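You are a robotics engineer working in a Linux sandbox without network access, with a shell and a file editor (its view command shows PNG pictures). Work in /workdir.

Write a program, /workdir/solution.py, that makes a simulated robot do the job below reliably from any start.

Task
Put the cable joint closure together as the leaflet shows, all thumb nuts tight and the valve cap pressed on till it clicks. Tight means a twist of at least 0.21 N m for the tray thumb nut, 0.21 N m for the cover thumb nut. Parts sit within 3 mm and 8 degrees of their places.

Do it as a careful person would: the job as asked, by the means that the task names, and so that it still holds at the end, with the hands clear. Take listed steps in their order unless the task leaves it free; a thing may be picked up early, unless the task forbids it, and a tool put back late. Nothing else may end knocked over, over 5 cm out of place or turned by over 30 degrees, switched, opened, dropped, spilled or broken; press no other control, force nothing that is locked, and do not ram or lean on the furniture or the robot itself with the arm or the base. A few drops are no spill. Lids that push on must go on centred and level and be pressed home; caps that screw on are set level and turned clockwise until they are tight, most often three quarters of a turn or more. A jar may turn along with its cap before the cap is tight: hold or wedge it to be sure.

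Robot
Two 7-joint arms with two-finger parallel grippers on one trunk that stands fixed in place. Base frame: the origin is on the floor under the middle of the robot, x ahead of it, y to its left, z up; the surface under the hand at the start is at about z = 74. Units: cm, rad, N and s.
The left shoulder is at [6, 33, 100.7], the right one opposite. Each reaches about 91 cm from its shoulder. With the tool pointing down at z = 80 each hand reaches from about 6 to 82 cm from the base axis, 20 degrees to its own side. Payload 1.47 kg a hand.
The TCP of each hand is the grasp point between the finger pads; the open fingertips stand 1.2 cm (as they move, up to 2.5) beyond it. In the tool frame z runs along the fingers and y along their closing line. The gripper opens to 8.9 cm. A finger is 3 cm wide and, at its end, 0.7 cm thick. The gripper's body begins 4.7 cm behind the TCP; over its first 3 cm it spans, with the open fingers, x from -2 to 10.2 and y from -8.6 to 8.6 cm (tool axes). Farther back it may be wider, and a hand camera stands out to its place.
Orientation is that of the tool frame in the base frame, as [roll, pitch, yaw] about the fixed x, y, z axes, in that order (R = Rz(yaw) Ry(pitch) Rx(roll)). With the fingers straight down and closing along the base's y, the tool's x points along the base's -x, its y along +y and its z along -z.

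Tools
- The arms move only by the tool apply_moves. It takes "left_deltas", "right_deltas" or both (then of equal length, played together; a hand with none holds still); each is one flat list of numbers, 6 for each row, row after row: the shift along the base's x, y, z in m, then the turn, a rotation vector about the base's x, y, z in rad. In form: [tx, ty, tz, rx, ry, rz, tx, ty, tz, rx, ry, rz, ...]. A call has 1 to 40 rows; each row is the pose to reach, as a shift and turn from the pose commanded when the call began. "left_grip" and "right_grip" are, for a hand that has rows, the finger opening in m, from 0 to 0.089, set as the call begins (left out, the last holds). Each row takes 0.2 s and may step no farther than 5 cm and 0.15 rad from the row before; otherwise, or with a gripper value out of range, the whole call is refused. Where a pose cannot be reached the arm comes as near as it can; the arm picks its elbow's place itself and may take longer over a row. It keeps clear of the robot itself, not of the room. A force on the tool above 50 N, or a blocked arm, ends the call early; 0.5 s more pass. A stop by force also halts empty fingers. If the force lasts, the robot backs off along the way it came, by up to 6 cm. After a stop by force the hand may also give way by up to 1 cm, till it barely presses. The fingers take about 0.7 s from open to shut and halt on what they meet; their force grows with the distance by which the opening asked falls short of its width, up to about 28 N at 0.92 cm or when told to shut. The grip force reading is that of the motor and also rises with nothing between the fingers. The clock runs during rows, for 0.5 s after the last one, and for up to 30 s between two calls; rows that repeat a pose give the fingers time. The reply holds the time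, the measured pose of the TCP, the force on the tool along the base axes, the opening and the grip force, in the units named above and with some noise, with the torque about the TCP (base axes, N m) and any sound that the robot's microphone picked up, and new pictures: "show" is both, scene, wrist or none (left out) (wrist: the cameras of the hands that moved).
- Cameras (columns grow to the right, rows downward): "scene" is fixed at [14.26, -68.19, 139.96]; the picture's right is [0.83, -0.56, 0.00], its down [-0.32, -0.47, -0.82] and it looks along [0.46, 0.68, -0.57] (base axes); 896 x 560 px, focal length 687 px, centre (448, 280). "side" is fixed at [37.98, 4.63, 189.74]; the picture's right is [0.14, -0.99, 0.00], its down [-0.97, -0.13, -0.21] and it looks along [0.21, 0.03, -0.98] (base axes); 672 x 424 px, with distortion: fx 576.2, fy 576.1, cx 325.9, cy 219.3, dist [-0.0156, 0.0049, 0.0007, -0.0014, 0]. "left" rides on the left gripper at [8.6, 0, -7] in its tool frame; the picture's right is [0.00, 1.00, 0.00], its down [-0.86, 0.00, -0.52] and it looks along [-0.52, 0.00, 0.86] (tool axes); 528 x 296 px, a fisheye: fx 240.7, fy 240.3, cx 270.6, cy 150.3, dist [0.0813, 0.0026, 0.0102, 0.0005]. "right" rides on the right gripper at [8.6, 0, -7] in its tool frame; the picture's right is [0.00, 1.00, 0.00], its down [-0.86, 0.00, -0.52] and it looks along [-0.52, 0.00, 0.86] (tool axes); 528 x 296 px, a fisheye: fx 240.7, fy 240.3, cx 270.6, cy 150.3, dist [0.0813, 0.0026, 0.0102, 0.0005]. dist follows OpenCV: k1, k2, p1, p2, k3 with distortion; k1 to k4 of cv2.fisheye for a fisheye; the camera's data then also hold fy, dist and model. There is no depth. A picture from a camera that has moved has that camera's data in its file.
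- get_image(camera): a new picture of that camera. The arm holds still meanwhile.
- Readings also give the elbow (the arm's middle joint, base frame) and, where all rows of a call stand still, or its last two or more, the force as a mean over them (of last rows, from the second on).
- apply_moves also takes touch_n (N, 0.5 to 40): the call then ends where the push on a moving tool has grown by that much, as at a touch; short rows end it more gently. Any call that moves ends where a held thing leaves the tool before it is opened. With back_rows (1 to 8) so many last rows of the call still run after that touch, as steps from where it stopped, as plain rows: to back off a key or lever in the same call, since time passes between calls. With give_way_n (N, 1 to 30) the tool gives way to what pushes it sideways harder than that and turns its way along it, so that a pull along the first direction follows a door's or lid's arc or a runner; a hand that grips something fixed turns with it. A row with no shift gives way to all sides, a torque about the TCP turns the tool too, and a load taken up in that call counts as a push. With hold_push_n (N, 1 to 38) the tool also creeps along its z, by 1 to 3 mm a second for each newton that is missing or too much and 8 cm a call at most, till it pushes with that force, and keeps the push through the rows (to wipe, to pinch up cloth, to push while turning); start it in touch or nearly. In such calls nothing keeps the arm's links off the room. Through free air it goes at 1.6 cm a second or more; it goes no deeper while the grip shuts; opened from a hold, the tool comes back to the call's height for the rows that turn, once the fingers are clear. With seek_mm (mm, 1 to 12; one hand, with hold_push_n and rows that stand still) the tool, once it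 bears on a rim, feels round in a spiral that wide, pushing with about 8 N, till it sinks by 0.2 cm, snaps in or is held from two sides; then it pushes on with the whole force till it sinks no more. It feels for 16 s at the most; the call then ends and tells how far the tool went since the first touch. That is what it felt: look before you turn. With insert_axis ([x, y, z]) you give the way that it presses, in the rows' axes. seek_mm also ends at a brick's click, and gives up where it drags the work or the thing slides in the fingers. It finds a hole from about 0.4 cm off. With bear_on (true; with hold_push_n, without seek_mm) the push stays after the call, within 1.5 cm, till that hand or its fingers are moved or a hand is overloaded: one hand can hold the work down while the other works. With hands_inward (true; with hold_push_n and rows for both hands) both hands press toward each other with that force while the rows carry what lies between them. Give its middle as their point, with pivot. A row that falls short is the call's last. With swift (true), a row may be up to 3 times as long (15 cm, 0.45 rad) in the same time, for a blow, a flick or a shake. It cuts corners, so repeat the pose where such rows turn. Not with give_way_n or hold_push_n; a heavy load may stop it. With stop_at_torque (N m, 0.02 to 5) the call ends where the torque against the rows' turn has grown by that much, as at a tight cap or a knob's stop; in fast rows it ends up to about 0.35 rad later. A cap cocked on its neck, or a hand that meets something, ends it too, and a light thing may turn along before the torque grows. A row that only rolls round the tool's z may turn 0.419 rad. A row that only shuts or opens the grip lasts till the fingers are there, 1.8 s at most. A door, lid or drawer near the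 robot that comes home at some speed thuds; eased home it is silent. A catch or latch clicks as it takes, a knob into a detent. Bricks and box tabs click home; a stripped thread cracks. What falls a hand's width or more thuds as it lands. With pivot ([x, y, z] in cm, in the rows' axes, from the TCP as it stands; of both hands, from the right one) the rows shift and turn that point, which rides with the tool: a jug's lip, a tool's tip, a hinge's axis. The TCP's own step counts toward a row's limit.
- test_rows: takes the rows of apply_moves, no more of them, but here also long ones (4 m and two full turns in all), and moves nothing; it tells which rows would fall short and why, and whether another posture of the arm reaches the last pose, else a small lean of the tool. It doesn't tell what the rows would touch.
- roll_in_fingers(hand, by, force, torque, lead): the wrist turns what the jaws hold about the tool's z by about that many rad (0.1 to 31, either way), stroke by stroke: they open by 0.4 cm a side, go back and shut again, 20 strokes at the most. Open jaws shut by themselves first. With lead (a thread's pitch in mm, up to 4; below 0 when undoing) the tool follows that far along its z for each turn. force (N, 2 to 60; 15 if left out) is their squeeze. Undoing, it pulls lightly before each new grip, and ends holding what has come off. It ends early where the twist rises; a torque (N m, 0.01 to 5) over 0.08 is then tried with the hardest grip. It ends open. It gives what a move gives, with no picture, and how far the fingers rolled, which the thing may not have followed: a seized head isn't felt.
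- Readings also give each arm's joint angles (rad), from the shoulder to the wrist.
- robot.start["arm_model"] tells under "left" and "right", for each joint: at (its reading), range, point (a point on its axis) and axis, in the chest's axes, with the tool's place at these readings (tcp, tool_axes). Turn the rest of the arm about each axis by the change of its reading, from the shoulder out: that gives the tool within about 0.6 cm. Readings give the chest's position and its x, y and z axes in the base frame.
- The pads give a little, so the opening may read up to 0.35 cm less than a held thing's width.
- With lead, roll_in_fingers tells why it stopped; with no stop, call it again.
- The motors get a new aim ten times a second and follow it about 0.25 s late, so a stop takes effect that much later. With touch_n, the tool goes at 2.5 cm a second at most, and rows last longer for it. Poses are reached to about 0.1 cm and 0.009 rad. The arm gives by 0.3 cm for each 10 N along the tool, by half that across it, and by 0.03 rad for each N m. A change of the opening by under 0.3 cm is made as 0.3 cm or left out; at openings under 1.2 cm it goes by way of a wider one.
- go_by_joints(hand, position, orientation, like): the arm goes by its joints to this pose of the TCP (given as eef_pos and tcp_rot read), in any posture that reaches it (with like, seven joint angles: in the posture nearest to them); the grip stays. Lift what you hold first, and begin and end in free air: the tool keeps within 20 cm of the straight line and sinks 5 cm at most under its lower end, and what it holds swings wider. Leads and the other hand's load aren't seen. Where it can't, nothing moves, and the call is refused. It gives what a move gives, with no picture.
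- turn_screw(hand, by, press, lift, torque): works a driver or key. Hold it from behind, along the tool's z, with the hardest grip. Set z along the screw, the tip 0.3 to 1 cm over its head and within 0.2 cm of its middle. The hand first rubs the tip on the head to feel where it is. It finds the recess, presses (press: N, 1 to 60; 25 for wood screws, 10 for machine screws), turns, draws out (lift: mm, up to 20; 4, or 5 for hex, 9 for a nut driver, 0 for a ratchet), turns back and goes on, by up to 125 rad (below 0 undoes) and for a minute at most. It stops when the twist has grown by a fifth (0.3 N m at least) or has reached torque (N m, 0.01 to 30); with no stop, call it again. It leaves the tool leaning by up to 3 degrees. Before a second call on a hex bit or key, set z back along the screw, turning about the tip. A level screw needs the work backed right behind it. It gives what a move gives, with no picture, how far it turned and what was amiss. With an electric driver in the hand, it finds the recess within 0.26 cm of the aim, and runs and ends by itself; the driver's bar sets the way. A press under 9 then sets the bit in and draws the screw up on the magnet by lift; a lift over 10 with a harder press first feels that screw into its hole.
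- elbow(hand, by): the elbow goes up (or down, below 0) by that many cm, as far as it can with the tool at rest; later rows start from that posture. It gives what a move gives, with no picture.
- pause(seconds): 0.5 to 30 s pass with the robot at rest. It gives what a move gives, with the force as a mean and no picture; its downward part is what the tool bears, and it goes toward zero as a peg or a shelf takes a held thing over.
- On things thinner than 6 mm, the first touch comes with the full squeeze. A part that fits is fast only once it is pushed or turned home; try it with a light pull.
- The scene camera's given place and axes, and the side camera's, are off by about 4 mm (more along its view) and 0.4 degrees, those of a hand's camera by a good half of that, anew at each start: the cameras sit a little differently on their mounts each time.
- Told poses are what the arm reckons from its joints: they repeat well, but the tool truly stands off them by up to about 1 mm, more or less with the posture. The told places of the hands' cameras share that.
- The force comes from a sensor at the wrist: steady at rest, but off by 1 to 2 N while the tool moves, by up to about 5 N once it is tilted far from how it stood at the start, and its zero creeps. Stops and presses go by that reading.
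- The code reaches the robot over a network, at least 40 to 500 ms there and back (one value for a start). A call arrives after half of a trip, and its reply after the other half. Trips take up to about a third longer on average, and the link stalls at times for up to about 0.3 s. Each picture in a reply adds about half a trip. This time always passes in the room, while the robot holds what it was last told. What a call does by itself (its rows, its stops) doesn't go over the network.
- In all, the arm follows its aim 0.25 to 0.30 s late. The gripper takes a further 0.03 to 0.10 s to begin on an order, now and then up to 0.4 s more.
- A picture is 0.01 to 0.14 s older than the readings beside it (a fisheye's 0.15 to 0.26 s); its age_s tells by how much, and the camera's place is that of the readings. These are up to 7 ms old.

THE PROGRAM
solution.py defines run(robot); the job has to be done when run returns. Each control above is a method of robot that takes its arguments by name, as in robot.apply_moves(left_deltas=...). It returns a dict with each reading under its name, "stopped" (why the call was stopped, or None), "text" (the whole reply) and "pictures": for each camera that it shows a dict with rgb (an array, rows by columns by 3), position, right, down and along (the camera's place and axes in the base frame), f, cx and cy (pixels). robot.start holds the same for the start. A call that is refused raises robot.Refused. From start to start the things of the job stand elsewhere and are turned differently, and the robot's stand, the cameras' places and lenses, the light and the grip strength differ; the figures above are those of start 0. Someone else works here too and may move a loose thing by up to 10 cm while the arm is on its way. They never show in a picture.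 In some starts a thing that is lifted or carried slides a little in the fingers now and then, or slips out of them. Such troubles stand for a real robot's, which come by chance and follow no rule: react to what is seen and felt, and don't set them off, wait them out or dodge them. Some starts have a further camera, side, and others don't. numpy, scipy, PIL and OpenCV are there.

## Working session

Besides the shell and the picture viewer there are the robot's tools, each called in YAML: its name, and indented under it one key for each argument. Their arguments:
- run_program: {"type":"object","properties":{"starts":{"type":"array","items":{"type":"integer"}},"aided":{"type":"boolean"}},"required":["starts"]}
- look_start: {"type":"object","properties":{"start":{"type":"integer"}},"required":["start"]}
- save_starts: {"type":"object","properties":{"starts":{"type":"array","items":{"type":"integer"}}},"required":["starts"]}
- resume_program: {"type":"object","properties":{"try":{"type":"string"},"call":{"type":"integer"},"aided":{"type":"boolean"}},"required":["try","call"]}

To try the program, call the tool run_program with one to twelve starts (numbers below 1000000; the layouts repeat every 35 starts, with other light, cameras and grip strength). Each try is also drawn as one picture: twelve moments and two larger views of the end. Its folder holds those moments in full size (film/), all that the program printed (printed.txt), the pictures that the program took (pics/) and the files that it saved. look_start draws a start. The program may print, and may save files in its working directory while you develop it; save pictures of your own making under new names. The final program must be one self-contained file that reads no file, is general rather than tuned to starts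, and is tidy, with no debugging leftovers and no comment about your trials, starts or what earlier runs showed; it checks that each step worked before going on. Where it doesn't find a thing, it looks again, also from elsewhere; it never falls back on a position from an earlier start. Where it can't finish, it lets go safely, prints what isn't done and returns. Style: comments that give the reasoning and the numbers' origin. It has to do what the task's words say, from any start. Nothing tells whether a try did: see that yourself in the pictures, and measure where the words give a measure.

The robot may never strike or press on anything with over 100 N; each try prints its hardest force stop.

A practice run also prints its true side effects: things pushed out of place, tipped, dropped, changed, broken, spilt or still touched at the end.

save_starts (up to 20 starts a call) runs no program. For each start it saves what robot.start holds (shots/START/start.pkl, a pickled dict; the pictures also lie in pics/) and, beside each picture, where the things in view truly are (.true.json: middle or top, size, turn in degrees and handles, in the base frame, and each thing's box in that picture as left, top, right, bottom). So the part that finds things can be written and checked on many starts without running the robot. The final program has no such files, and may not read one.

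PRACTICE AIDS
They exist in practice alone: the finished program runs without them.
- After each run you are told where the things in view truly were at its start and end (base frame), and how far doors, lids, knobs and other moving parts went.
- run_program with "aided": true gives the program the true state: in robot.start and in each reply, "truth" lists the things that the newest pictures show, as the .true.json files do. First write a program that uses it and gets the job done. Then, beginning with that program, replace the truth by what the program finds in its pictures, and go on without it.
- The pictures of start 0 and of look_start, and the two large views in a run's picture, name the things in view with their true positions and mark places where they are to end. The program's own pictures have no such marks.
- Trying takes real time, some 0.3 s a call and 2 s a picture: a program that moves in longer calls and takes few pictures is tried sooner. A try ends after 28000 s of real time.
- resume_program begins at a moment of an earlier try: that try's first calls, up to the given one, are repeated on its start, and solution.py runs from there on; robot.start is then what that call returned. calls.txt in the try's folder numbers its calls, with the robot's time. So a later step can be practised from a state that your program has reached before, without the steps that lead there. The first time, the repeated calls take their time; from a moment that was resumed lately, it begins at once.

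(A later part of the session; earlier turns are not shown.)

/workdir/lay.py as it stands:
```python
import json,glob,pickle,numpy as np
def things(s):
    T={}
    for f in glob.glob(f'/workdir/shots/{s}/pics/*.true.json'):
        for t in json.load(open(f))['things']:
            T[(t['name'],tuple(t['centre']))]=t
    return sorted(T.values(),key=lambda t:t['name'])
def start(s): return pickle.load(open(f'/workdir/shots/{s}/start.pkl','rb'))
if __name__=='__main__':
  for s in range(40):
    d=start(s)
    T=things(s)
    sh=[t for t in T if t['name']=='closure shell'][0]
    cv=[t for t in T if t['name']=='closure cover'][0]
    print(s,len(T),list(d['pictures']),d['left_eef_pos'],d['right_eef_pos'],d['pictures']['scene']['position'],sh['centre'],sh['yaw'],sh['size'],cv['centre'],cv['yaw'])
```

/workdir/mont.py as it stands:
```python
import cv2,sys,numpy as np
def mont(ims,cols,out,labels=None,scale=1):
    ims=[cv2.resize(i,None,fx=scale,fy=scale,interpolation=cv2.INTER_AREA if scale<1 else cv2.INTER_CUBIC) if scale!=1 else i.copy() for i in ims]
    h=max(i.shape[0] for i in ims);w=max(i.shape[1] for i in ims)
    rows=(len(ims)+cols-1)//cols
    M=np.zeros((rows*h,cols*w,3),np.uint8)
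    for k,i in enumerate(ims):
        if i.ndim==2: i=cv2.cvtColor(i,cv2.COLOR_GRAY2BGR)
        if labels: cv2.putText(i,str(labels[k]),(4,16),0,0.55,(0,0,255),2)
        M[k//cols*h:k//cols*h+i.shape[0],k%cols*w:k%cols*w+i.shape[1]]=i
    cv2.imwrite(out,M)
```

View /workdir/v/m0.png

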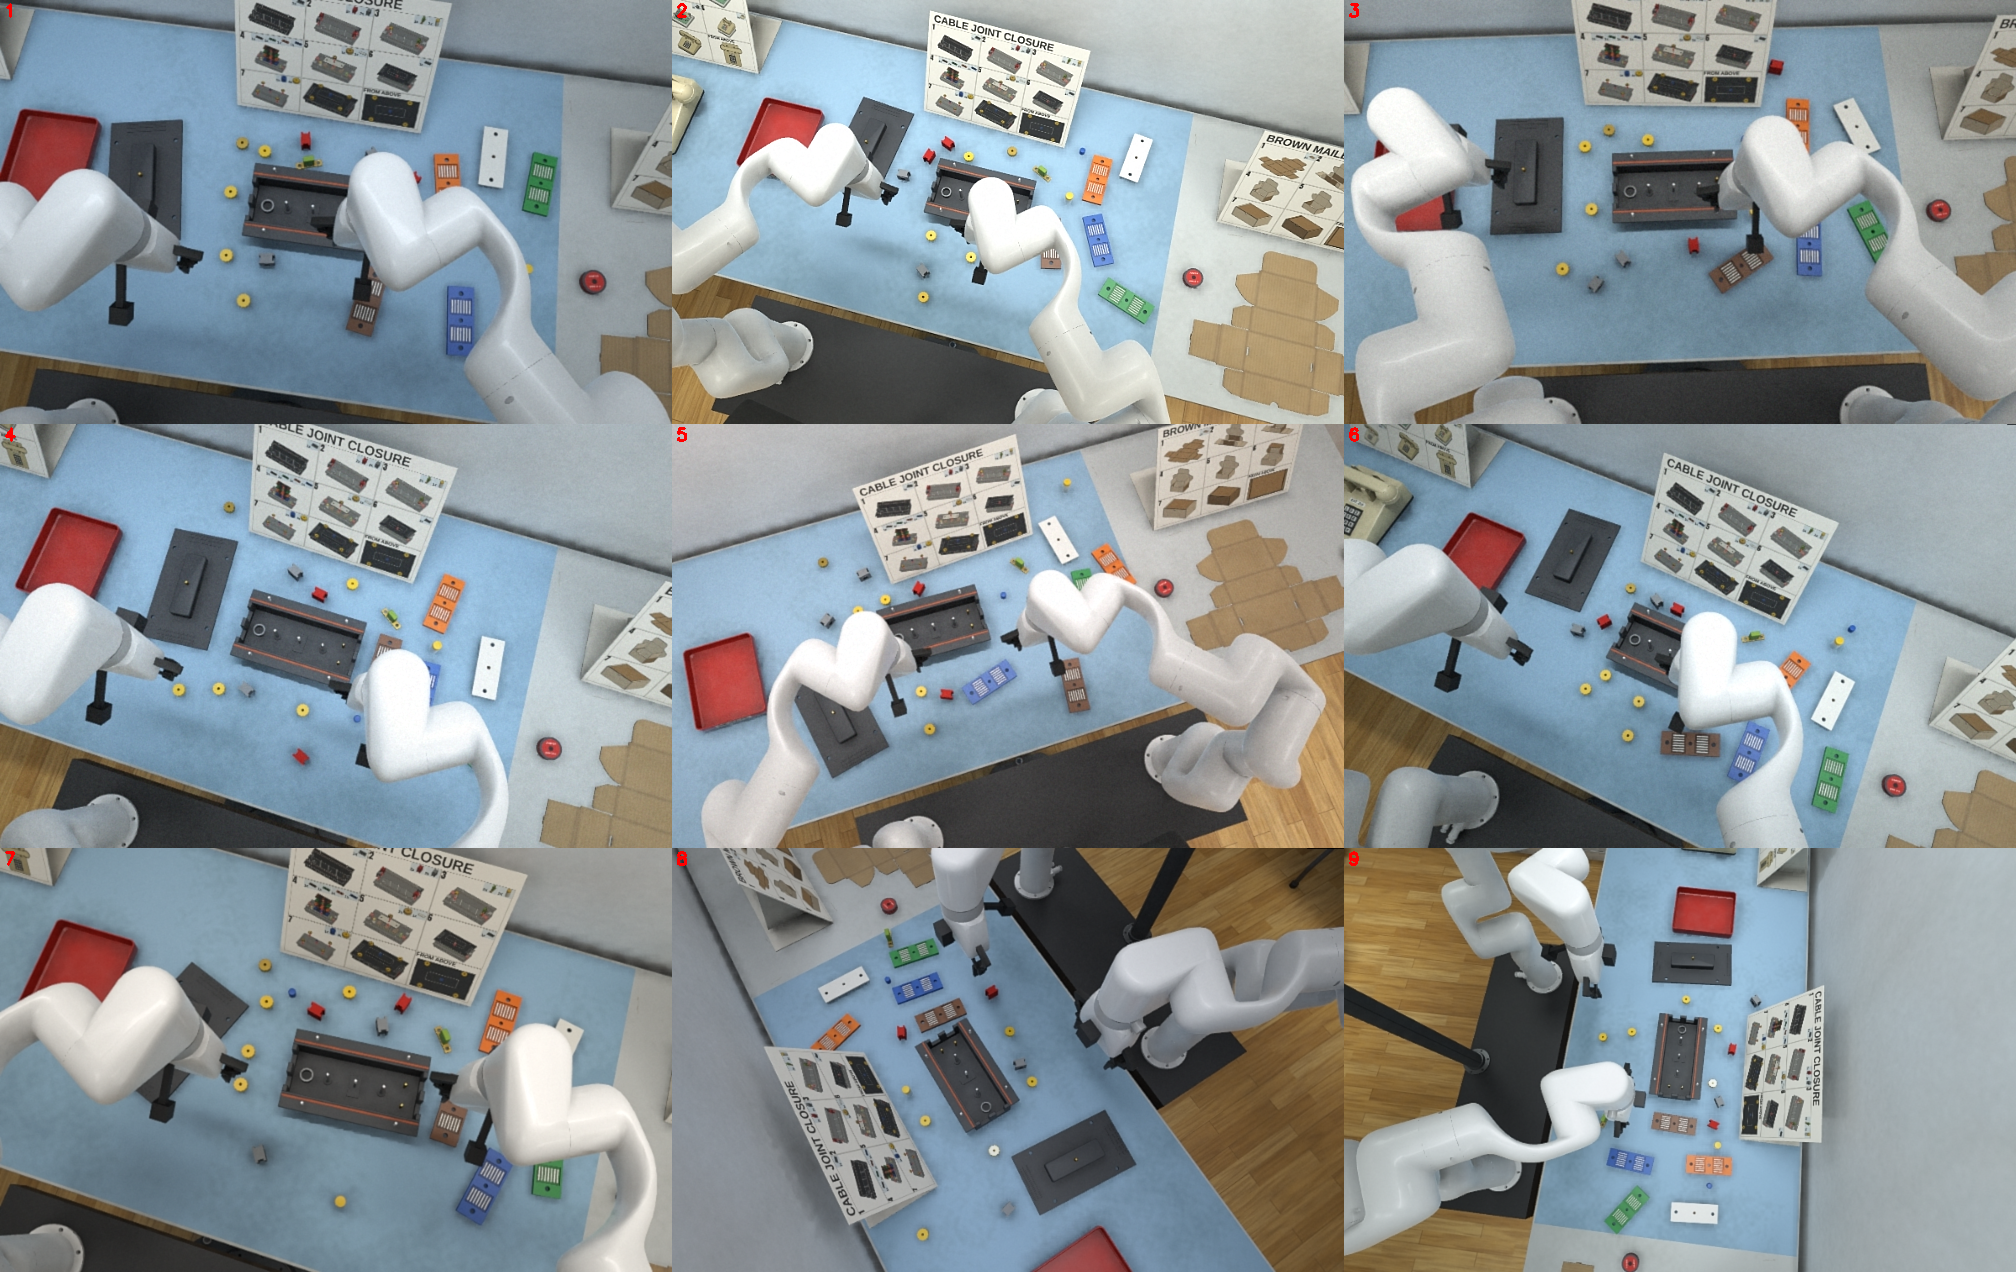

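View /workdir/v/m1.png

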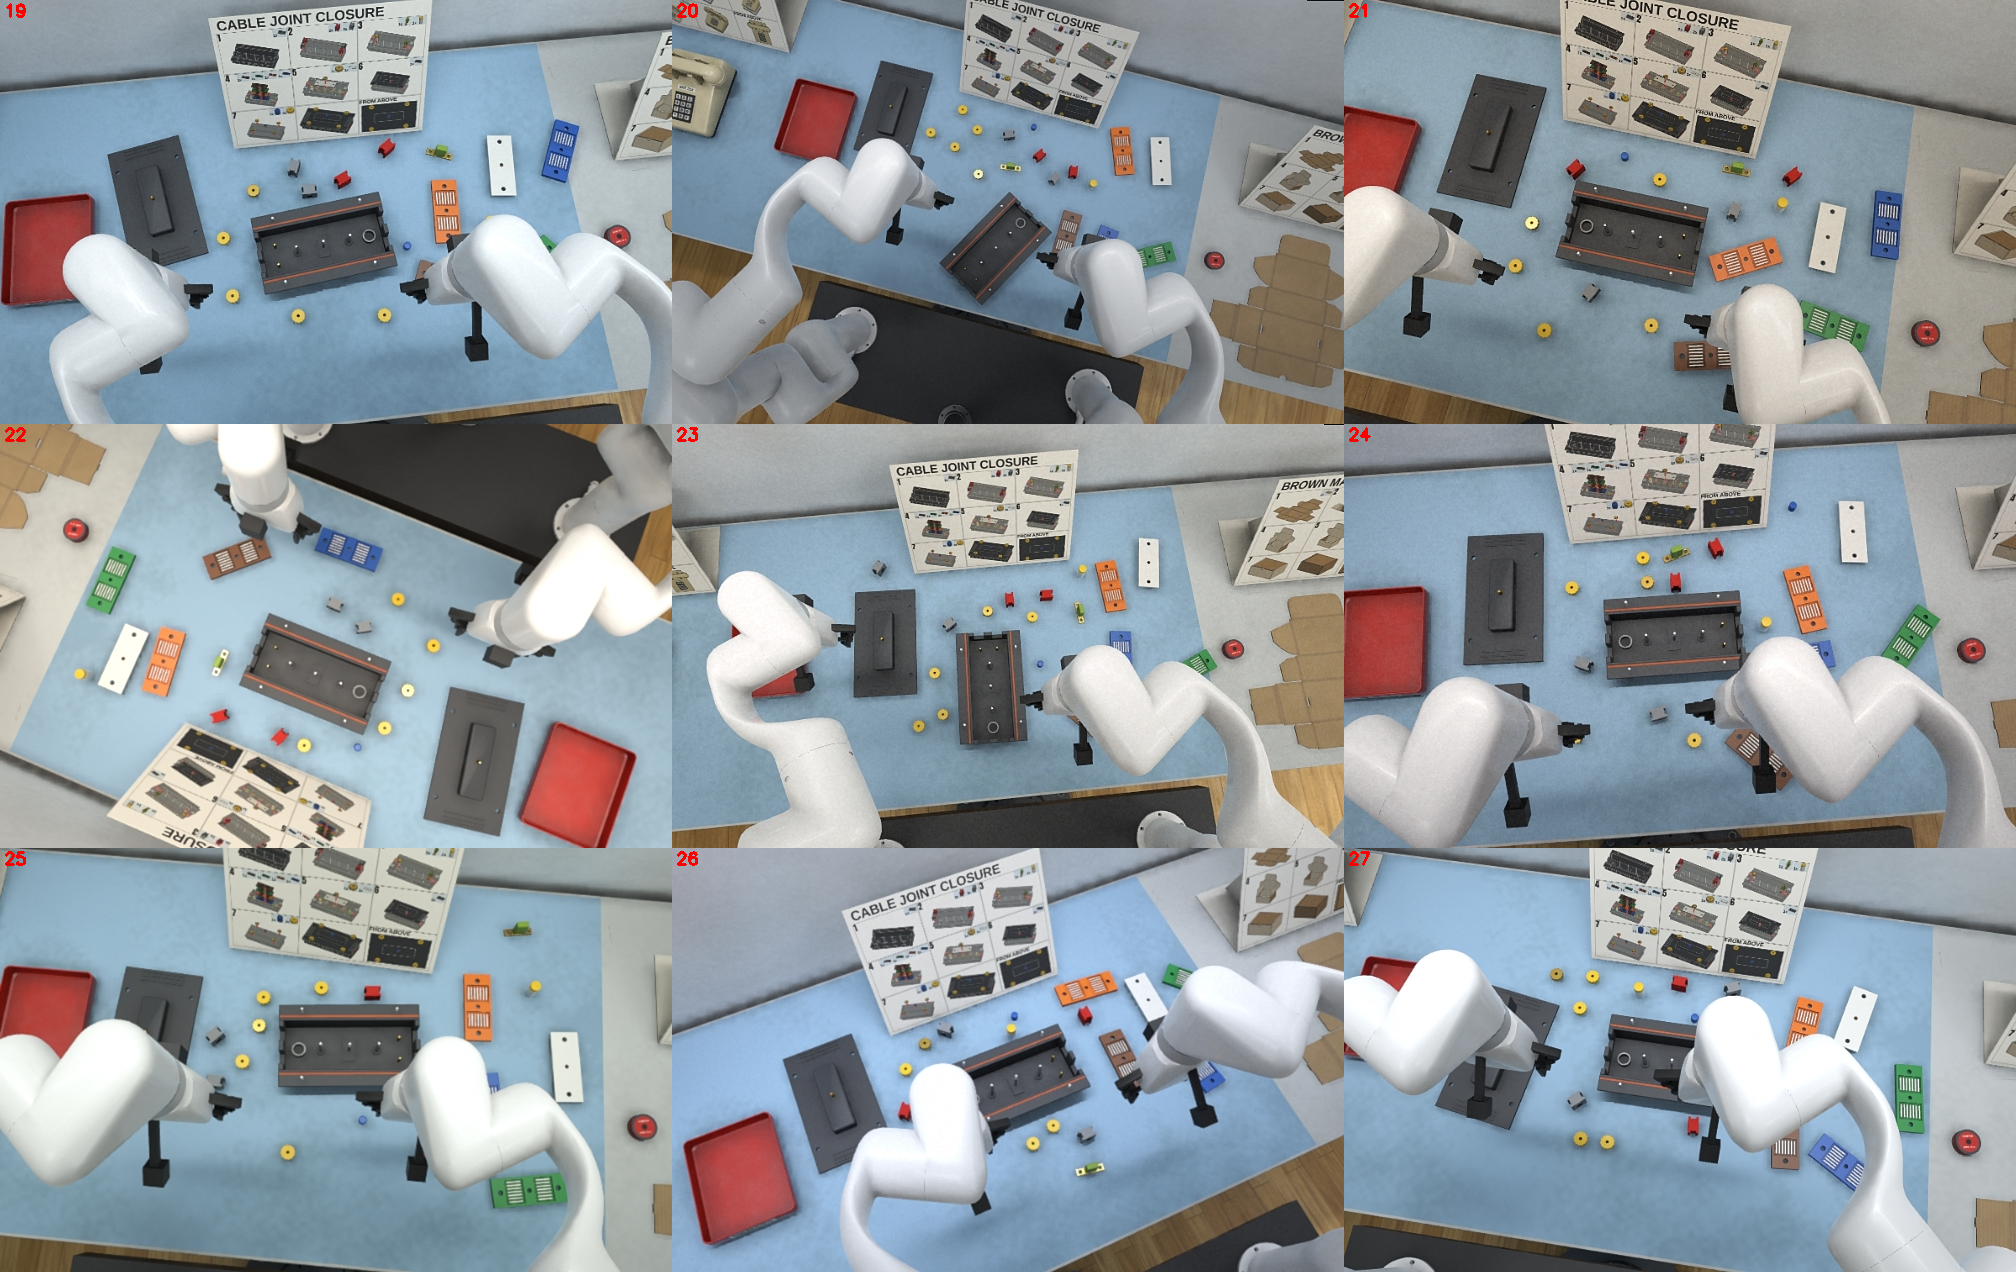

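```bash
cd /workdir; python3 -c "
from lay import *
import collections
D=collections.defaultdict(list)
for s in range(35):
    for t in things(s): D[t['name']].append(t['centre']+[t['tilt']]+t['size']+[s])
for k,v in D.items():
    v=np.array(v); 
    dl=np.hypot(v[:,0]-6,v[:,1]-33);dr=np.hypot(v[:,0]-6,v[:,1]+33)
    print(k,len(v),v.min(0)[:7],v.max(0)[:7],'maxreach',np.minimum(dl,dr).max().round(1), v[np.minimum(dl,dr).argmax(),-1])
for s in range(0,40,4):
    d=start(s)
    print(s,[(c,p['f'],p['cx'],p['cy'],p['rgb'].shape,p.get('dist')) for c,p in d['pictures'].items() if c in('left','right')],d['chest position'],d['chest axes'])
print(set(k for s in range(35) for t in things(s) for k in t))
"; MUJOCO_GL=osmesa python3 -c "
import mujoco;print(mujoco.__version__)"
```

```text
blanking seal 70 [ 31.7 -38.1  75.7   0.    2.    3.2   3.3] [87.  25.1 75.7  0.   2.   3.2  3.3] maxreach 81.4 3.0
cable seal 70 [ 33.3 -27.7  75.7   0.    2.    3.2   3.3] [80.3 46.2 75.7  0.   2.   3.2  3.3] maxreach 78.2 26.0
closure cover 35 [42.6 24.4 76.1  0.  28.  16.   4.3] [75.8 47.9 76.1  0.  28.  16.   4.3] maxreach 70.2 21.0
closure shell 35 [ 37.4 -11.8  77.7   0.   27.   16.    7.5] [62.7 14.2 77.7  0.  27.  16.   7.5] maxreach 64.2 18.0
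cover thumb nut 70 [ 30.4 -16.3  74.8   0.    2.8   2.8   1.6] [86.4 42.  74.8  0.   2.8  2.8  1.6] maxreach 80.7 8.0
desiccant cartridge 35 [ 32.4 -54.4  76.3   0.    2.    2.    4.6] [92.3  7.1 76.3  0.   2.   2.   4.6] maxreach 86.3 14.0
earth link 35 [ 35.5 -59.9  76.    0.    1.4   5.8   4. ] [88.3  4.8 76.   0.   1.4  5.8  4. ] maxreach 82.3 25.0
splice tray 140 [ 30.7 -61.9  74.5   0.   14.    5.4   1. ] [82.4  4.5 74.5  0.  14.   5.4  1. ] maxreach 78.2 15.0
tray lid 35 [ 60.1 -49.5  75.2   0.   14.    5.4   0.4] [ 86.5 -25.9  75.2   0.   14.    5.4   0.4] maxreach 80.6 33.0
tray thumb nut 35 [ 42.3 -16.4  74.8   0.    2.8   2.8   1.6] [85.  38.5 74.8  0.   2.8  2.8  1.6] maxreach 79.2 5.0
0 [('right', 240.7, 270.6, 150.3, (296, 528, 3), array([0.0813, 0.0026, 0.0102, 0.0005])), ('left', 240.7, 270.6, 150.3, (296, 528, 3), array([0.0813, 0.0026, 0.0102, 0.0005]))] [-0.0, -0.0, 100.69] [[1.0, 0.0, 0.0], [0.0, 1.0, 0.0], [0.0, 0.0, 1.0]]
4 [('right', 240.7, 270.6, 150.3, (296, 528, 3), array([0.0813, 0.0026, 0.0102, 0.0005])), ('left', 240.7, 270.6, 150.3, (296, 528, 3), array([0.0813, 0.0026, 0.0102, 0.0005]))] [-0.01, 0.0, 100.69] [[1.0, 0.0, 0.0], [0.0, 1.0, 0.0], [0.0, 0.0, 1.0]]
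8 [('right', 240.7, 270.6, 150.3, (296, 528, 3), array([0.0813, 0.0026, 0.0102, 0.0005])), ('left', 240.7, 270.6, 150.3, (296, 528, 3), array([0.0813, 0.0026, 0.0102, 0.0005]))] [-0.01, -0.0, 100.7] [[1.0, 0.0, 0.0], [0.0, 1.0, 0.0], [0.0, 0.0, 1.0]]
12 [('right', 240.7, 270.6, 150.3, (296, 528, 3), array([0.0813, 0.0026, 0.0102, 0.0005])), ('left', 240.7, 270.6, 150.3, (296, 528, 3), array([0.0813, 0.0026, 0.0102, 0.0005]))] [0.0, -0.0, 100.71] [[1.0, 0.0004, 0.0], [-0.0004, 1.0, 0.0], [0.0, 0.0, 1.0]]
16 [('right', 240.7, 270.6, 150.3, (296, 528, 3), array([0.0813, 0.0026, 0.0102, 0.0005])), ('left', 240.7, 270.6, 150.3, (296, 528, 3), array([0.0813, 0.0026, 0.0102, 0.0005]))] [0.01, 0.0, 100.69] [[1.0, 0.0004, 0.0], [-0.0004, 1.0, 0.0], [0.0, 0.0, 1.0]]
20 [('right', 240.7, 270.6, 150.3, (296, 528, 3), array([0.0813, 0.0026, 0.0102, 0.0005])), ('left', 240.7, 270.6, 150.3, (296, 528, 3), array([0.0813, 0.0026, 0.0102, 0.0005]))] [0.0, 0.0, 100.71] [[1.0, 0.0, 0.0], [0.0, 1.0, 0.0], [0.0, 0.0, 1.0]]
24 [('right', 240.7, 270.6, 150.3, (296, 528, 3), array([0.0813, 0.0026, 0.0102, 0.0005])), ('left', 240.7, 270.6, 150.3, (296, 528, 3), array([0.0813, 0.0026, 0.0102, 0.0005]))] [0.02, 0.02, 100.69] [[1.0, 0.0004, 0.0], [-0.0004, 1.0, 0.0], [0.0, 0.0, 1.0]]
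28 [('right', 240.7, 270.6, 150.3, (296, 528, 3), array([0.0813, 0.0026, 0.0102, 0.0005])), ('left', 240.7, 270.6, 150.3, (296, 528, 3), array([0.0813, 0.0026, 0.0102, 0.0005]))] [-0.01, -0.0, 100.69] [[1.0, 0.0004, 0.0], [-0.0004, 1.0, 0.0], [0.0, 0.0, 1.0]]
32 [('right', 240.7, 270.6, 150.3, (296, 528, 3), array([0.0813, 0.0026, 0.0102, 0.0005])), ('left', 240.7, 270.6, 150.3, (296, 528, 3), array([0.0813, 0.0026, 0.0102, 0.0005]))] [-0.01, 0.01, 100.68] [[1.0, 0.0004, 0.0], [-0.0004, 1.0, 0.0], [0.0, 0.0, 1.0]]
36 [('right', 240.7, 270.6, 150.3, (296, 528, 3), array([0.0813, 0.0026, 0.0102, 0.0005])), ('left', 240.7, 270.6, 150.3, (296, 528, 3), array([0.0813, 0.0026, 0.0102, 0.0005]))] [0.0, 0.0, 100.7] [[1.0, 0.0004, 0.0], [-0.0004, 1.0, 0.0], [0.0, 0.0, 1.0]]
{'tilt', 'box', 'name', 'foot_top_z', 'yaw', 'centre', 'size'}Traceback (most recent call last):
  File "<string>", line 2, in <module>
    import mujoco;print(mujoco.__version__)
    ^^^^^^^^^^^^^
    from mujoco.rendering.classic.renderer import Renderer  # pytype: disable=import-error
    ^^^^^^^^^^^^^^^^^^^^^^^^^^^^^^^^^^^^^^^^^^^^^^^^^^^^^^
    from mujoco.rendering.classic import gl_context
    from mujoco.osmesa import GLContext as _GLContext
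    from OpenGL import GL
    from OpenGL.GL.VERSION.GL_1_1 import *
    from OpenGL.raw.GL.VERSION.GL_1_1 import *
    from OpenGL.raw.GL import _errors
    _error_checker = _ErrorChecker( _p, _p.GL.glGetError )
                                        ^^^^^^^^^^^^^^^^
AttributeError: 'NoneType' object has no attribute 'glGetError'
```

```bash
cd /workdir; mkdir -p dev; cat > dev/base0.py <<'E'
import numpy as np, cv2, time, pickle, os
from scipy.spatial.transform import Rotation as Rot

class Cam:
    def __init__(s,p):
        s.rgb=p.get('rgb'); s.c=np.array(p['position'],float)
        M=np.array([p['right'],p['down'],p['along']],float).T
        u,_,v=np.linalg.svd(M); s.R=u@v
        s.fx=p['f']; s.fy=p.get('fy',p['f']); s.cx=p['cx']; s.cy=p['cy']
        s.model=p.get('model'); s.k=np.array(p.get('dist',[0]*5),float)
    def proj(s,P):
        q=(np.asarray(P,float)-s.c)@s.R
        x,y,z=q[...,0],q[...,1],q[...,2]
        k=s.k
        if s.model=='fisheye':
            r=np.hypot(x,y)+1e-12; t=np.arctan2(r,z); t2=t*t
            d=t*(1+t2*(k[0]+t2*(k[1]+t2*(k[2]+t2*k[3]))))/r
            a,b=x*d,y*d
        else:
            x=x/z;y=y/z; r2=x*x+y*y; d=1+r2*(k[0]+r2*(k[1]+r2*k[4]))
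            a=x*d+2*k[2]*x*y+k[3]*(r2+2*x*x); b=y*d+k[2]*(r2+2*y*y)+2*k[3]*x*y
        return np.stack([a*s.fx+s.cx,b*s.fy+s.cy],-1)
    def ray(s,uv):
        uv=np.asarray(uv,float); a=(uv[...,0]-s.cx)/s.fx; b=(uv[...,1]-s.cy)/s.fy;k=s.k
        if s.model=='fisheye':
            r=np.hypot(a,b)+1e-12; t=r.copy()
            for _ in range(12):
                t2=t*t; t=r/(1+t2*(k[0]+t2*(k[1]+t2*(k[2]+t2*k[3]))))
            d=np.stack([a/r*np.sin(t),b/r*np.sin(t),np.cos(t)],-1)
        else:
            x,y=a,b
            for _ in range(6):
                r2=x*x+y*y; d=1+r2*(k[0]+r2*(k[1]+r2*k[4]))
                x,y=(a-2*k[2]*x*y-k[3]*(r2+2*x*x))/d,(b-k[2]*(r2+2*y*y)-2*k[3]*x*y)/d
            d=np.stack([x,y,np.ones_like(x)],-1); d/=np.linalg.norm(d,axis=-1,keepdims=True)
        return d@s.R.T
    def hit(s,uv,z):
        d=s.ray(uv); return s.c+d*((z-s.c[2])/d[...,2])[...,None]

def down(yaw):
    "tool x points along yaw"
    c,s=np.cos(yaw),np.sin(yaw)
    return np.array([[c,s,0],[s,-c,0],[0,0,-1.]])
def rpy(R): return Rot.from_matrix(R).as_euler('xyz').tolist()
def mat(e): return Rot.from_euler('xyz',e).as_matrix()

class X:
    def __init__(s,robot):
        s.r=robot; s.last=robot.start; s.n=0; s.log=[]
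    def pose(s,h): return np.array(s.last[h+'_eef_pos']),mat(s.last[h+'_tcp_rot'])
    def move(s,h,p,R=None,grip=None,step=4,hold=0,**kw):
        p0,R0=s.pose(h)
        if R is None: R=R0
        d=(np.array(p)-p0); rv=Rot.from_matrix(R@R0.T).as_rotvec()
        n=max(1,int(np.ceil(max(np.linalg.norm(d)/step,np.linalg.norm(rv)/0.14))))
        rows=[np.r_[d/100,rv]*(i+1)/n for i in range(n)]; rows+=[rows[-1]]*hold
        a={h+'_deltas':np.concatenate(rows).tolist()}
        if grip is not None: a[h+'_grip']=grip/100
        s.last=s.r.apply_moves(**a,**kw); return s.last
    def goj(s,h,p,R,**kw):
        s.last=s.r.go_by_joints(hand=h,position=list(map(float,p)),orientation=rpy(R),**kw); return s.last
    def pic(s,c,tag=''):
        o=s.r.get_image(camera=c)
        s.log.append(dict(tag=tag,cam=c,pic=o['pictures'][c],state={k:v for k,v in s.last.items() if k!='pictures'},o={k:v for k,v in o.items() if k!='pictures'}))
        return o
    def save(s): pickle.dump(s.log,open('log.pkl','wb'))
    def st(s,h):
        l=s.last; return f"t={l['time_s']} p={l[h+'_eef_pos']} r={l[h+'_tcp_rot']} F={l[h+'_contact_force']} T={l[h+'_wrist_torque']} w={l[h+'_width']} g={l[h+'_finger_force']} q={l[h+'_joint angles']} stop={l['stopped']}"
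E
python3 -c "
import sys;sys.path.insert(0,'dev')
from base0 import *; from lay import *
d=start(0); c=Cam(d['pictures']['scene'])
print(c.hit([[604,299],[455,196]],74))
A,B=c.hit([[604,299],[455,196]],74)
u=(B-A)/np.linalg.norm(B-A)
for P,uv in((A,[701,123]),(B,[520,51])):
    r=c.ray(uv); t=((P-c.c)@u)/(r@u); print(c.c+t*r)
"
```

```text
[[84.98064496 -8.76985595 74.        ]
 [85.0621405  33.52107239 74.        ]]
[100.22960811  -8.79924104 100.34460453]
[ 99.90222023  33.49247523 100.62464013]
```

```bash
cd /workdir; cat > dev/e1.py <<'E'
def run(robot):
    x=X(robot)
    print(os.getcwd(), os.listdir('.'))
    up=np.array([0.5,0,0.866]); n=np.array([-0.866,0,0.5])
    R=np.array([[0,0,1],[0,-1,0],[1,0,0.]])
    def tcp(y,s,dist,R):
        c=np.array([85,y,74])+s*up+dist*n
        return c-R@np.array([8.6,0,-7])
    try:
        x.move('left',[35,50,110]); print(x.last['text'])
        print(x.goj('right',tcp(-1,23,25,R),R)['text'])
        for s,ys in((23.5,(-1.5,12.3,26)),(14.5,(26,12.3,-1.5))):
            for y in ys:
                x.move('right',tcp(y,s,14,R),R); print(x.st('right'))
                o=x.pic('right','leaf')
        print(o['text'], o.keys())
        x.move('right',tcp(-1,23,30,R),R)
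        R=Rot.from_rotvec([0,-0.5,0]).as_matrix()@down(np.pi)
        x.goj('right',tcp(-1,8,25,R),R)
        for y in (-1.5,12.3,26):
                x.move('right',tcp(y,7,15,R),R); print(x.st('right'))
                o=x.pic('right','leaf')
    finally:
        x.save()
E
cat dev/base0.py dev/e1.py > solution.py
```

```text
(no output)
```

run_program:
  starts: [0]
  aided: true

```text
start 0: the program ran to its end; ended at 30 s after 22 calls; force stops 0; side effects: none; picture: runs/003_start0/film.png
truly, at the start (base frame, cm): closure shell middle [58.8, 13.0, 77.7], turned -89.0 degrees; cable seal middle [39.9, 24.2, 75.7], turned 11.0 degrees; blanking seal middle [73.6, -10.0, 75.7], turned 50.0 degrees; blanking seal middle [72.3, 18.6, 75.7], turned 164.0 degrees; cable seal middle [70.8, 9.1, 75.7], turned -159.0 degrees; desiccant cartridge middle [39.1, 1.0, 76.3], turned -39.0 degrees; earth link middle [75.1, -40.1, 76.0], turned -135.0 degrees; splice tray middle [56.0, -19.4, 74.5], turned -7.0 degrees; splice tray middle [72.6, -18.8, 74.5], turned -4.0 degrees; splice tray middle [62.3, -35.9, 74.5], turned -178.0 degrees; splice tray middle [58.5, -10.5, 74.5], turned 1.0 degrees; tray lid middle [83.2, -27.8, 75.2], turned 6.0 degrees; closure cover middle [56.2, 45.1, 76.1], turned -6.0 degrees; tray thumb nut middle [84.2, 36.2, 74.8], turned 105.0 degrees; cover thumb nut middle [46.6, 12.6, 74.8], turned -43.0 degrees; cover thumb nut middle [79.6, 42.0, 74.8], turned -49.0 degrees
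truly, at the end (base frame, cm): closure shell middle [58.8, 13.0, 77.7], turned -89.0 degrees; cable seal middle [39.9, 24.2, 75.7], turned 11.0 degrees; blanking seal middle [73.6, -10.0, 75.7], turned 50.0 degrees; blanking seal middle [72.3, 18.6, 75.7], turned 164.0 degrees; cable seal middle [70.8, 9.1, 75.7], turned -159.0 degrees; desiccant cartridge middle [39.1, 1.0, 76.3], turned -39.0 degrees; earth link middle [75.1, -40.1, 76.0], turned -135.0 degrees; splice tray middle [56.0, -19.4, 74.5], turned -7.0 degrees; splice tray middle [72.6, -18.8, 74.5], turned -4.0 degrees; splice tray middle [62.3, -35.9, 74.5], turned -178.0 degrees; splice tray middle [58.5, -10.5, 74.5], turned 1.0 degrees; tray lid middle [83.2, -27.8, 75.2], turned 6.0 degrees; closure cover middle [56.2, 45.1, 76.1], turned -6.0 degrees; tray thumb nut middle [84.2, 36.2, 74.8], turned 105.0 degrees; cover thumb nut middle [46.6, 12.6, 74.8], turned -43.0 degrees; cover thumb nut middle [79.6, 42.0, 74.8], turned -49.0 degrees
ning: Gimbal lock detected. Setting third angle to zero since it is not possible to uniquely determine all angles.
  print(x.goj('right',tcp(-1,23,25,R),R)['text'])
time_s: 8.2
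left_eef_pos: [34.97, 49.99, 109.99]
left_tcp_rot: [-3.14, 0.0, 3.142]
left_contact_force: [-0.2, -0.2, -0.1]
left_wrist_torque: [0.03, -0.03, 0.0]
left_width: 8.89
left_finger_force: 0.2
left_joint angles: [-1.028, -0.517, 0.363, 2.105, 0.176, 1.527, 2.423]
left_elbow: [2.31, 23.29, 128.6]
right_eef_pos: [81.83, -1.04, 97.81]
right_tcp_rot: [1.553, -1.566, 1.59]
right_contact_force: [0.5, -0.5, 0.5]
right_wrist_torque: [-0.02, 0.07, 0.08]
right_width: 8.89
right_finger_force: 0.0
right_joint angles: [0.602, 0.845, -0.166, 1.307, -2.316, 0.689, 2.578]
right_elbow: [27.4, -19.39, 116.29]
chest position: [-0.0, -0.0, 100.69]
chest axes: [[1.0, 0.0, 0.0], [0.0, 1.0, 0.0], [0.0, 0.0, 1.0]]
t=9.6 p=[90.33, -1.51, 93.49] r=[-3.049, -1.567, -0.094] F=[0.4, -0.9, -0.1] T=[-0.01, -0.01, 0.13] w=8.89 g=0.0 q=[0.405, 1.421, -0.019, 0.426, -2.117, 0.478, 2.194] stop=None
t=10.8 p=[90.26, -1.18, 93.45] r=[-1.44, -1.564, -1.703] F=[0.6, -0.3, 0.6] T=[-0.01, 0.07, 0.05] w=8.89 g=0.0 q=[0.396, 1.477, 0.049, 0.339, -2.128, 0.476, 2.136] stop=None
t=11.8 p=[90.21, -0.99, 93.43] r=[-1.482, -1.564, -1.66] F=[0.6, -0.3, 0.3] T=[-0.01, 0.05, 0.06] w=8.89 g=0.1 q=[0.396, 1.475, 0.068, 0.344, -2.143, 0.483, 2.133] stop=None
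t=12.9 p=[90.07, -0.65, 93.3] r=[-1.527, -1.564, -1.615] F=[0.6, -0.4, 0.1] T=[-0.01, 0.0, 0.07] w=8.89 g=0.1 q=[0.398, 1.475, 0.091, 0.347, -2.159, 0.492, 2.129] stop=None
t=14.8 p=[89.43, 0.81, 92.26] r=[-1.663, -1.564, -1.471] F=[0.5, -0.3, 0.2] T=[-0.01, 0.03, 0.06] w=8.89 g=0.1 q=[0.372, 1.491, 0.374, 0.374, -2.403, 0.565, 2.093] stop=None
t=16.9 p=[87.06, -1.53, 85.11] r=[-2.475, -1.567, -0.66] F=[0.7, -0.4, 0.1] T=[-0.01, 0.02, 0.07] w=8.89 g=0.1 q=[0.365, 1.299, 0.183, 0.866, -2.536, 0.759, 2.487] stop=None
taken dict_keys(['stopped', 'text', 'taken', 'truth', 'pictures'])
t=26.9 p=[81.73, -1.26, 88.75] r=[-3.14, 0.499, -3.139] F=[-0.1, 0.0, 0.0] T=[0.0, -0.02, 0.01] w=8.89 g=0.0 q=[0.372, 1.326, 0.443, 0.358, -0.709, 1.065, -2.538] stop=None
t=28.0 p=[81.69, -1.12, 88.76] r=[-3.14, 0.501, -3.138] F=[0.1, 0.0, 0.1] T=[-0.01, 0.02, 0.0] w=8.89 g=0.1 q=[0.375, 1.328, 0.443, 0.356, -0.71, 1.065, -2.536] stop=None
t=29.4 p=[81.64, -0.93, 88.73] r=[3.141, 0.503, -3.138] F=[0.0, 0.0, 0.1] T=[0.0, 0.01, 0.01] w=8.89 g=0.1 q=[0.372, 1.311, 0.428, 0.389, -0.698, 1.049, -2.525] stop=None
```

```bash
cd /workdir; ls -R runs/003_start0 | head -60; head -c 600 runs/003_start0/printed.txt; cat runs/003_start0/calls.txt | head; python3 -c "
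import pickle,cv2
from mont import *
L=pickle.load(open('runs/003_start0/log.pkl','rb'))
print(len(L[0]['o']['truth']),L[0]['o']['truth'][:2], L[0]['o']['taken'])
mont([L[i]['pic']['rgb'][::(1 if i<6 else -1),::(1 if i<6 else -1),::-1] for i in (0,4,5,6)],2,'v/a.png',scale=1.9)
"
```

```text
runs/003_start0:
calls.txt
film
film.png
log.pkl
pics
printed.txt
solution.py

runs/003_start0/film:
00_0s.png
01_0s.png
02_8s.png
03_8s.png
04_8s.png
05_15s.png
06_15s.png
07_26s.png
08_26s.png
09_26s.png
10_30s.png
11_30s.png

runs/003_start0/pics:
000_left.json
000_left.png
000_right.json
000_right.png
000_scene.json
000_scene.png
000_side.json
000_side.png
005_right.json
005_right.png
007_right.json
007_right.png
009_right.json
009_right.png
011_right.json
011_right.png
014_right.json
014_right.png
016_right.json
016_right.png
021_right.json
021_right.png
023_right.json
023_right.png
025_right.json
025_right.png
/workdir/runs/003_start0 ['.link', 'solution.py', 'printed.txt', 'pics']
time_s: 1.8
left_eef_pos: [34.97, 50.0, 110.0]
left_tcp_rot: [-3.138, 0.002, 3.14]
left_contact_force: [0.0, 0.1, -0.2]
left_wrist_torque: [-0.02, -0.01, 0.0]
left_width: 8.89
left_finger_force: 0.1
left_joint angles: [-1.028, -0.517, 0.361, 2.105, 0.178, 1.527, 2.421]
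left_elbow: [2.31, 23.29, 128.6]
right_eef_pos: [38.01, -9.43, 110.27]
right_tcp_rot: [3.142, 0.0, -3.141]
right_contact_force: [0.0, 0.0, 0.1]
right_wrist_torque: [0.0, 0.0, 0.0]
right_width: 8.89
right_finger_force: 0.0
right_joint angles: [0.813, -0.271,1 1.8 s apply_moves
2 8.2 s go_by_joints
3 9.6 s apply_moves
4 9.7 s get_image
5 10.8 s apply_moves
6 10.9 s get_image
7 11.8 s apply_moves
8 11.9 s get_image
9 12.9 s apply_moves
10 13.0 s get_image
16 [{'name': 'closure shell', 'centre': [58.8, 13.0, 77.7], 'size': [27.0, 16.0, 7.5], 'yaw': -89.0, 'tilt': 0, 'foot_top_z': [74.0, 81.5]}, {'name': 'cable seal', 'centre': [39.9, 24.2, 75.7], 'size': [2.0, 3.2, 3.3], 'yaw': 11.0, 'tilt': 0, 'foot_top_z': [74.0, 77.3]}] 
```

View /workdir/v/a.png

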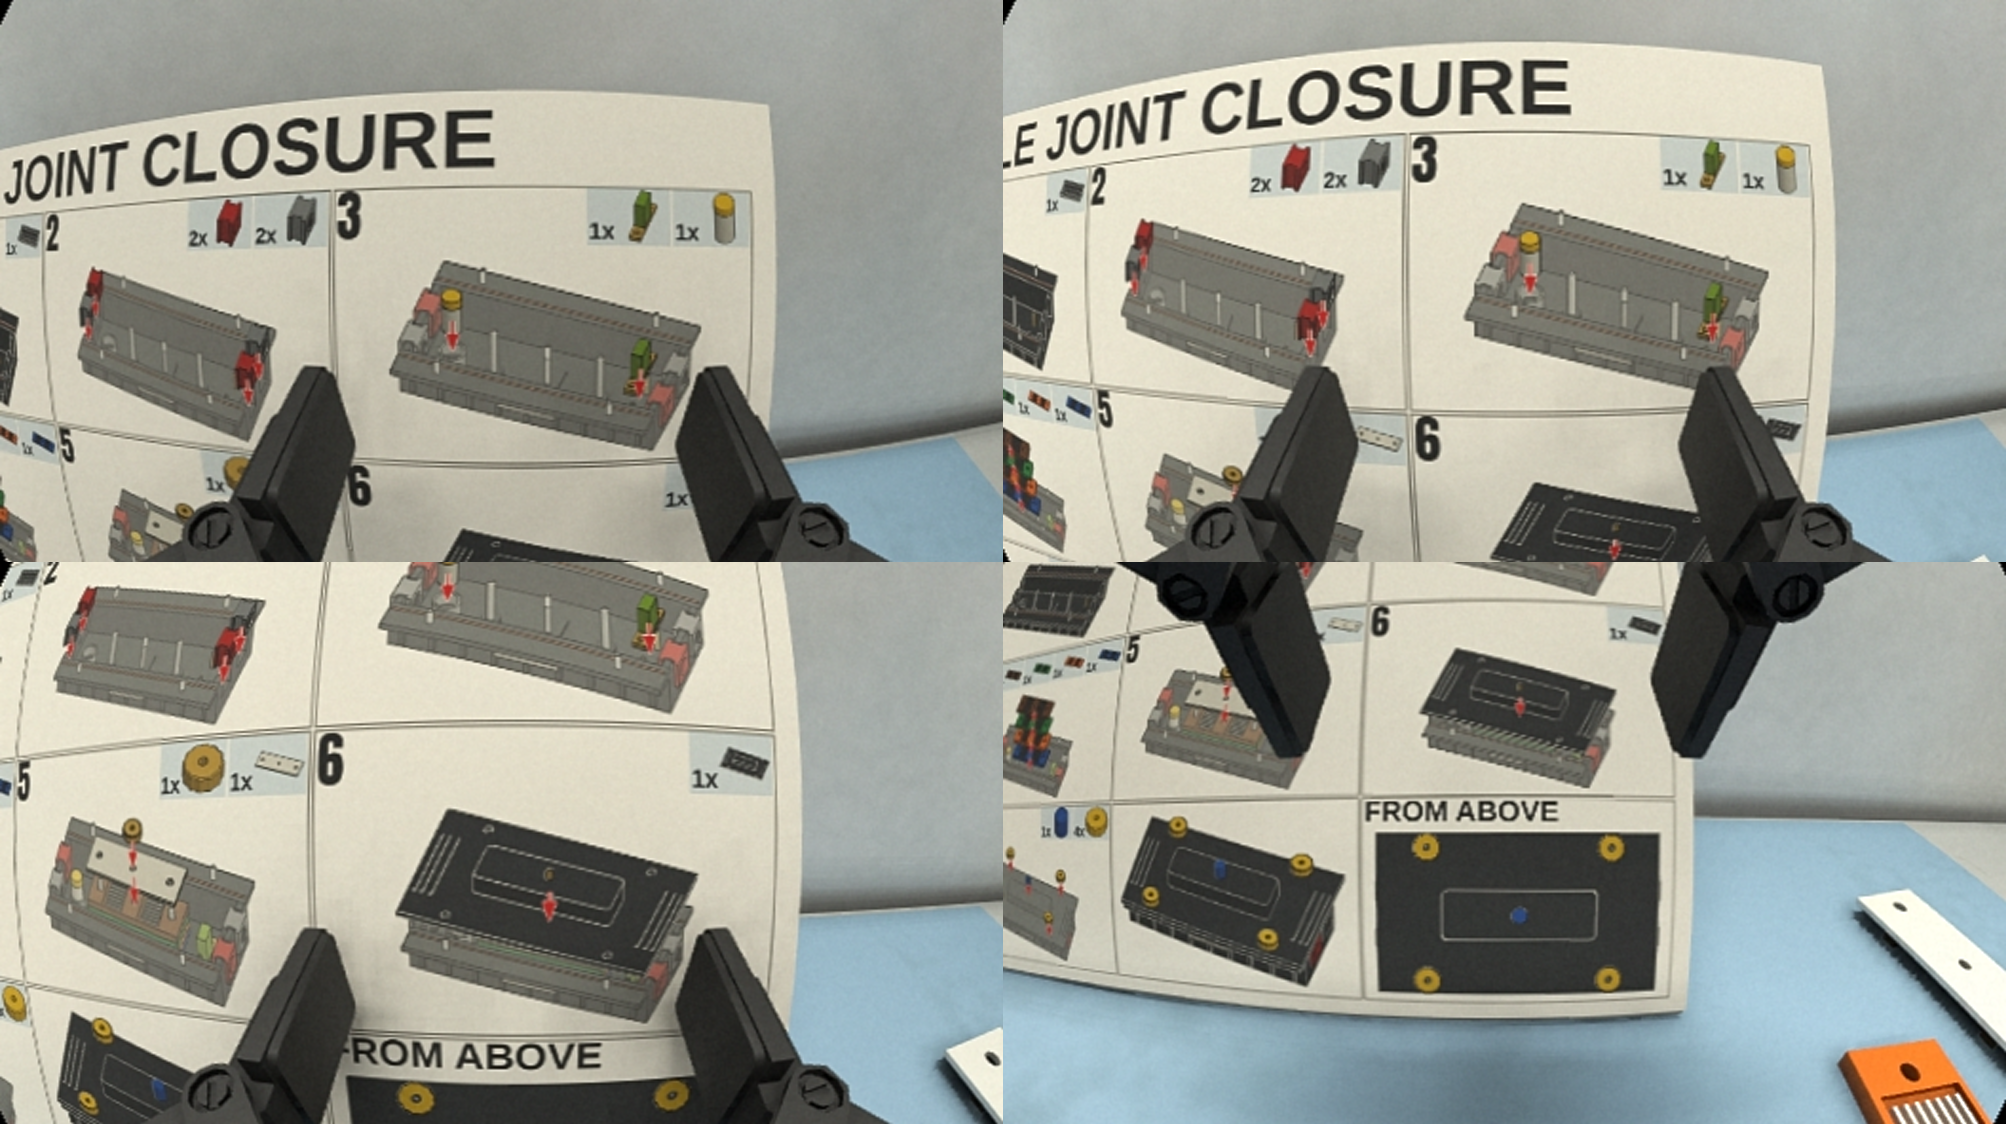

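```bash
cd /workdir; cat > dev/e2.py <<'E'
def wrap(a): return (a+np.pi)%(2*np.pi)-np.pi
SH={'left':np.array([6,33,100.7]),'right':np.array([6,-33,100.7])}
def gom(x,h,p,yaw,pitch=0,grip=None):
    "move, turning through the outward direction"
    p0,R0=x.pose(h); p=np.array(p,float)
    def parts(p,R):
        b=np.arctan2(*(p-SH[h])[1::-1]); y=np.arctan2(R[0,1],-R[1,1])
        return b+wrap(y-b), Rot.from_matrix(down(y).T@R).as_rotvec()
    R1=down(yaw)@Rot.from_rotvec([0,pitch,0]).as_matrix()
    y0,v0=parts(p0,R0); y1,v1=parts(p,R1)
    n=max(1,int(np.ceil(max(np.linalg.norm(p-p0)/4,(abs(y1-y0)+np.linalg.norm(v1-v0))/0.145))))
    rows=[]
    for i in range(1,n+1):
        t=i/n; R=down(y0+t*(y1-y0))@Rot.from_rotvec(v0+t*(v1-v0)).as_matrix()
        rows+=list((p-p0)*t/100)+list(Rot.from_matrix(R@R0.T).as_rotvec())
    rows+=rows[-6:]
    a={h+'_deltas':rows[:240]}
    if grip is not None: a[h+'_grip']=grip/100
    x.last=x.r.apply_moves(**a)
def view(x,h,tgt,yaw,dist,pitch,tag):
    R=down(yaw)@Rot.from_rotvec([0,pitch,0]).as_matrix()
    c=np.array(tgt)-dist*R@np.array([-0.42,0,0.907])
    p=c-R@np.array([8.6,0,-7])
    gom(x,h,p,yaw,pitch); print(tag,p.round(1),x.st(h)); x.pic(h,tag)
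def run(robot):
    x=X(robot)
    try:
        gom(x,'right',[45,-35,105],2.0)
        for yaw,d,pt in ((2.2,26,0),(1.57,26,0.4),(0,22,0.45),(0,24,0),(-1.57,26,0),(-2.9,24,0.1)):
            view(x,'left',[58.8,13,77],yaw,d,pt,'shell')
        for yy in (22,4):
          for yaw,d,pt in ((-2.9,18,0),(-1.57,18,0),(0,17,0.3),(1.57,18,0)) [::(1 if yy>10 else -1)]:
            view(x,'left',[58.8,yy,77],yaw,d,pt,'shellend')
        gom(x,'left',[56,40,92],0)
        for yaw,d,pt in ((0,26,0.4),(1.57,22,0.4),(1.57,20,-0.1),(-1.2,20,-0.2)):
            view(x,'left',[56.2,45.1,75],yaw,d,pt,'cover')
        gom(x,'left',[40,24,88],0)
        for yaw,d,pt in ((0.2,15,0.4),(1.77,13,-0.1),(2.5,13,-0.3)):
            view(x,'left',[39.9,24.2,76.5],yaw,d+1,pt,'seal')
        gom(x,'left',[40,20,88],2.5)
        view(x,'left',[46.6,12.6,77],2.3,16,0,'nut')
        gom(x,'left',[40,45,100],0)
        view(x,'right',[39.1,1,78],-1,13,-0.1,'cart')
        gom(x,'right',[50,-10,90],-1)
        view(x,'right',[56,-19.4,75],-1.7,15,0.4,'tray')
        view(x,'right',[56,-19.4,75],-1.7,14,-0.2,'tray')
        view(x,'right',[70,-8,77],-1.57,14,0,'red')
        gom(x,'right',[70,-30,84],-1.57)
        view(x,'right',[75.1,-40.1,77],-2.35,13,0,'link')
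        view(x,'right',[83.2,-27.8,75],-2.2,20,-0.3,'lid')
        gom(x,'right',[50,-40,95],0)
        for g in (6.5,4,2.5,1.3,0):
            x.move('right',x.pose('right')[0],grip=g,hold=2); print(x.st('right')); x.pic('right','grip')
        x.pic('scene'); x.pic('side')
    finally:
        x.save()
E
cat dev/base0.py dev/e2.py > solution.py
```

```text
(no output)
```

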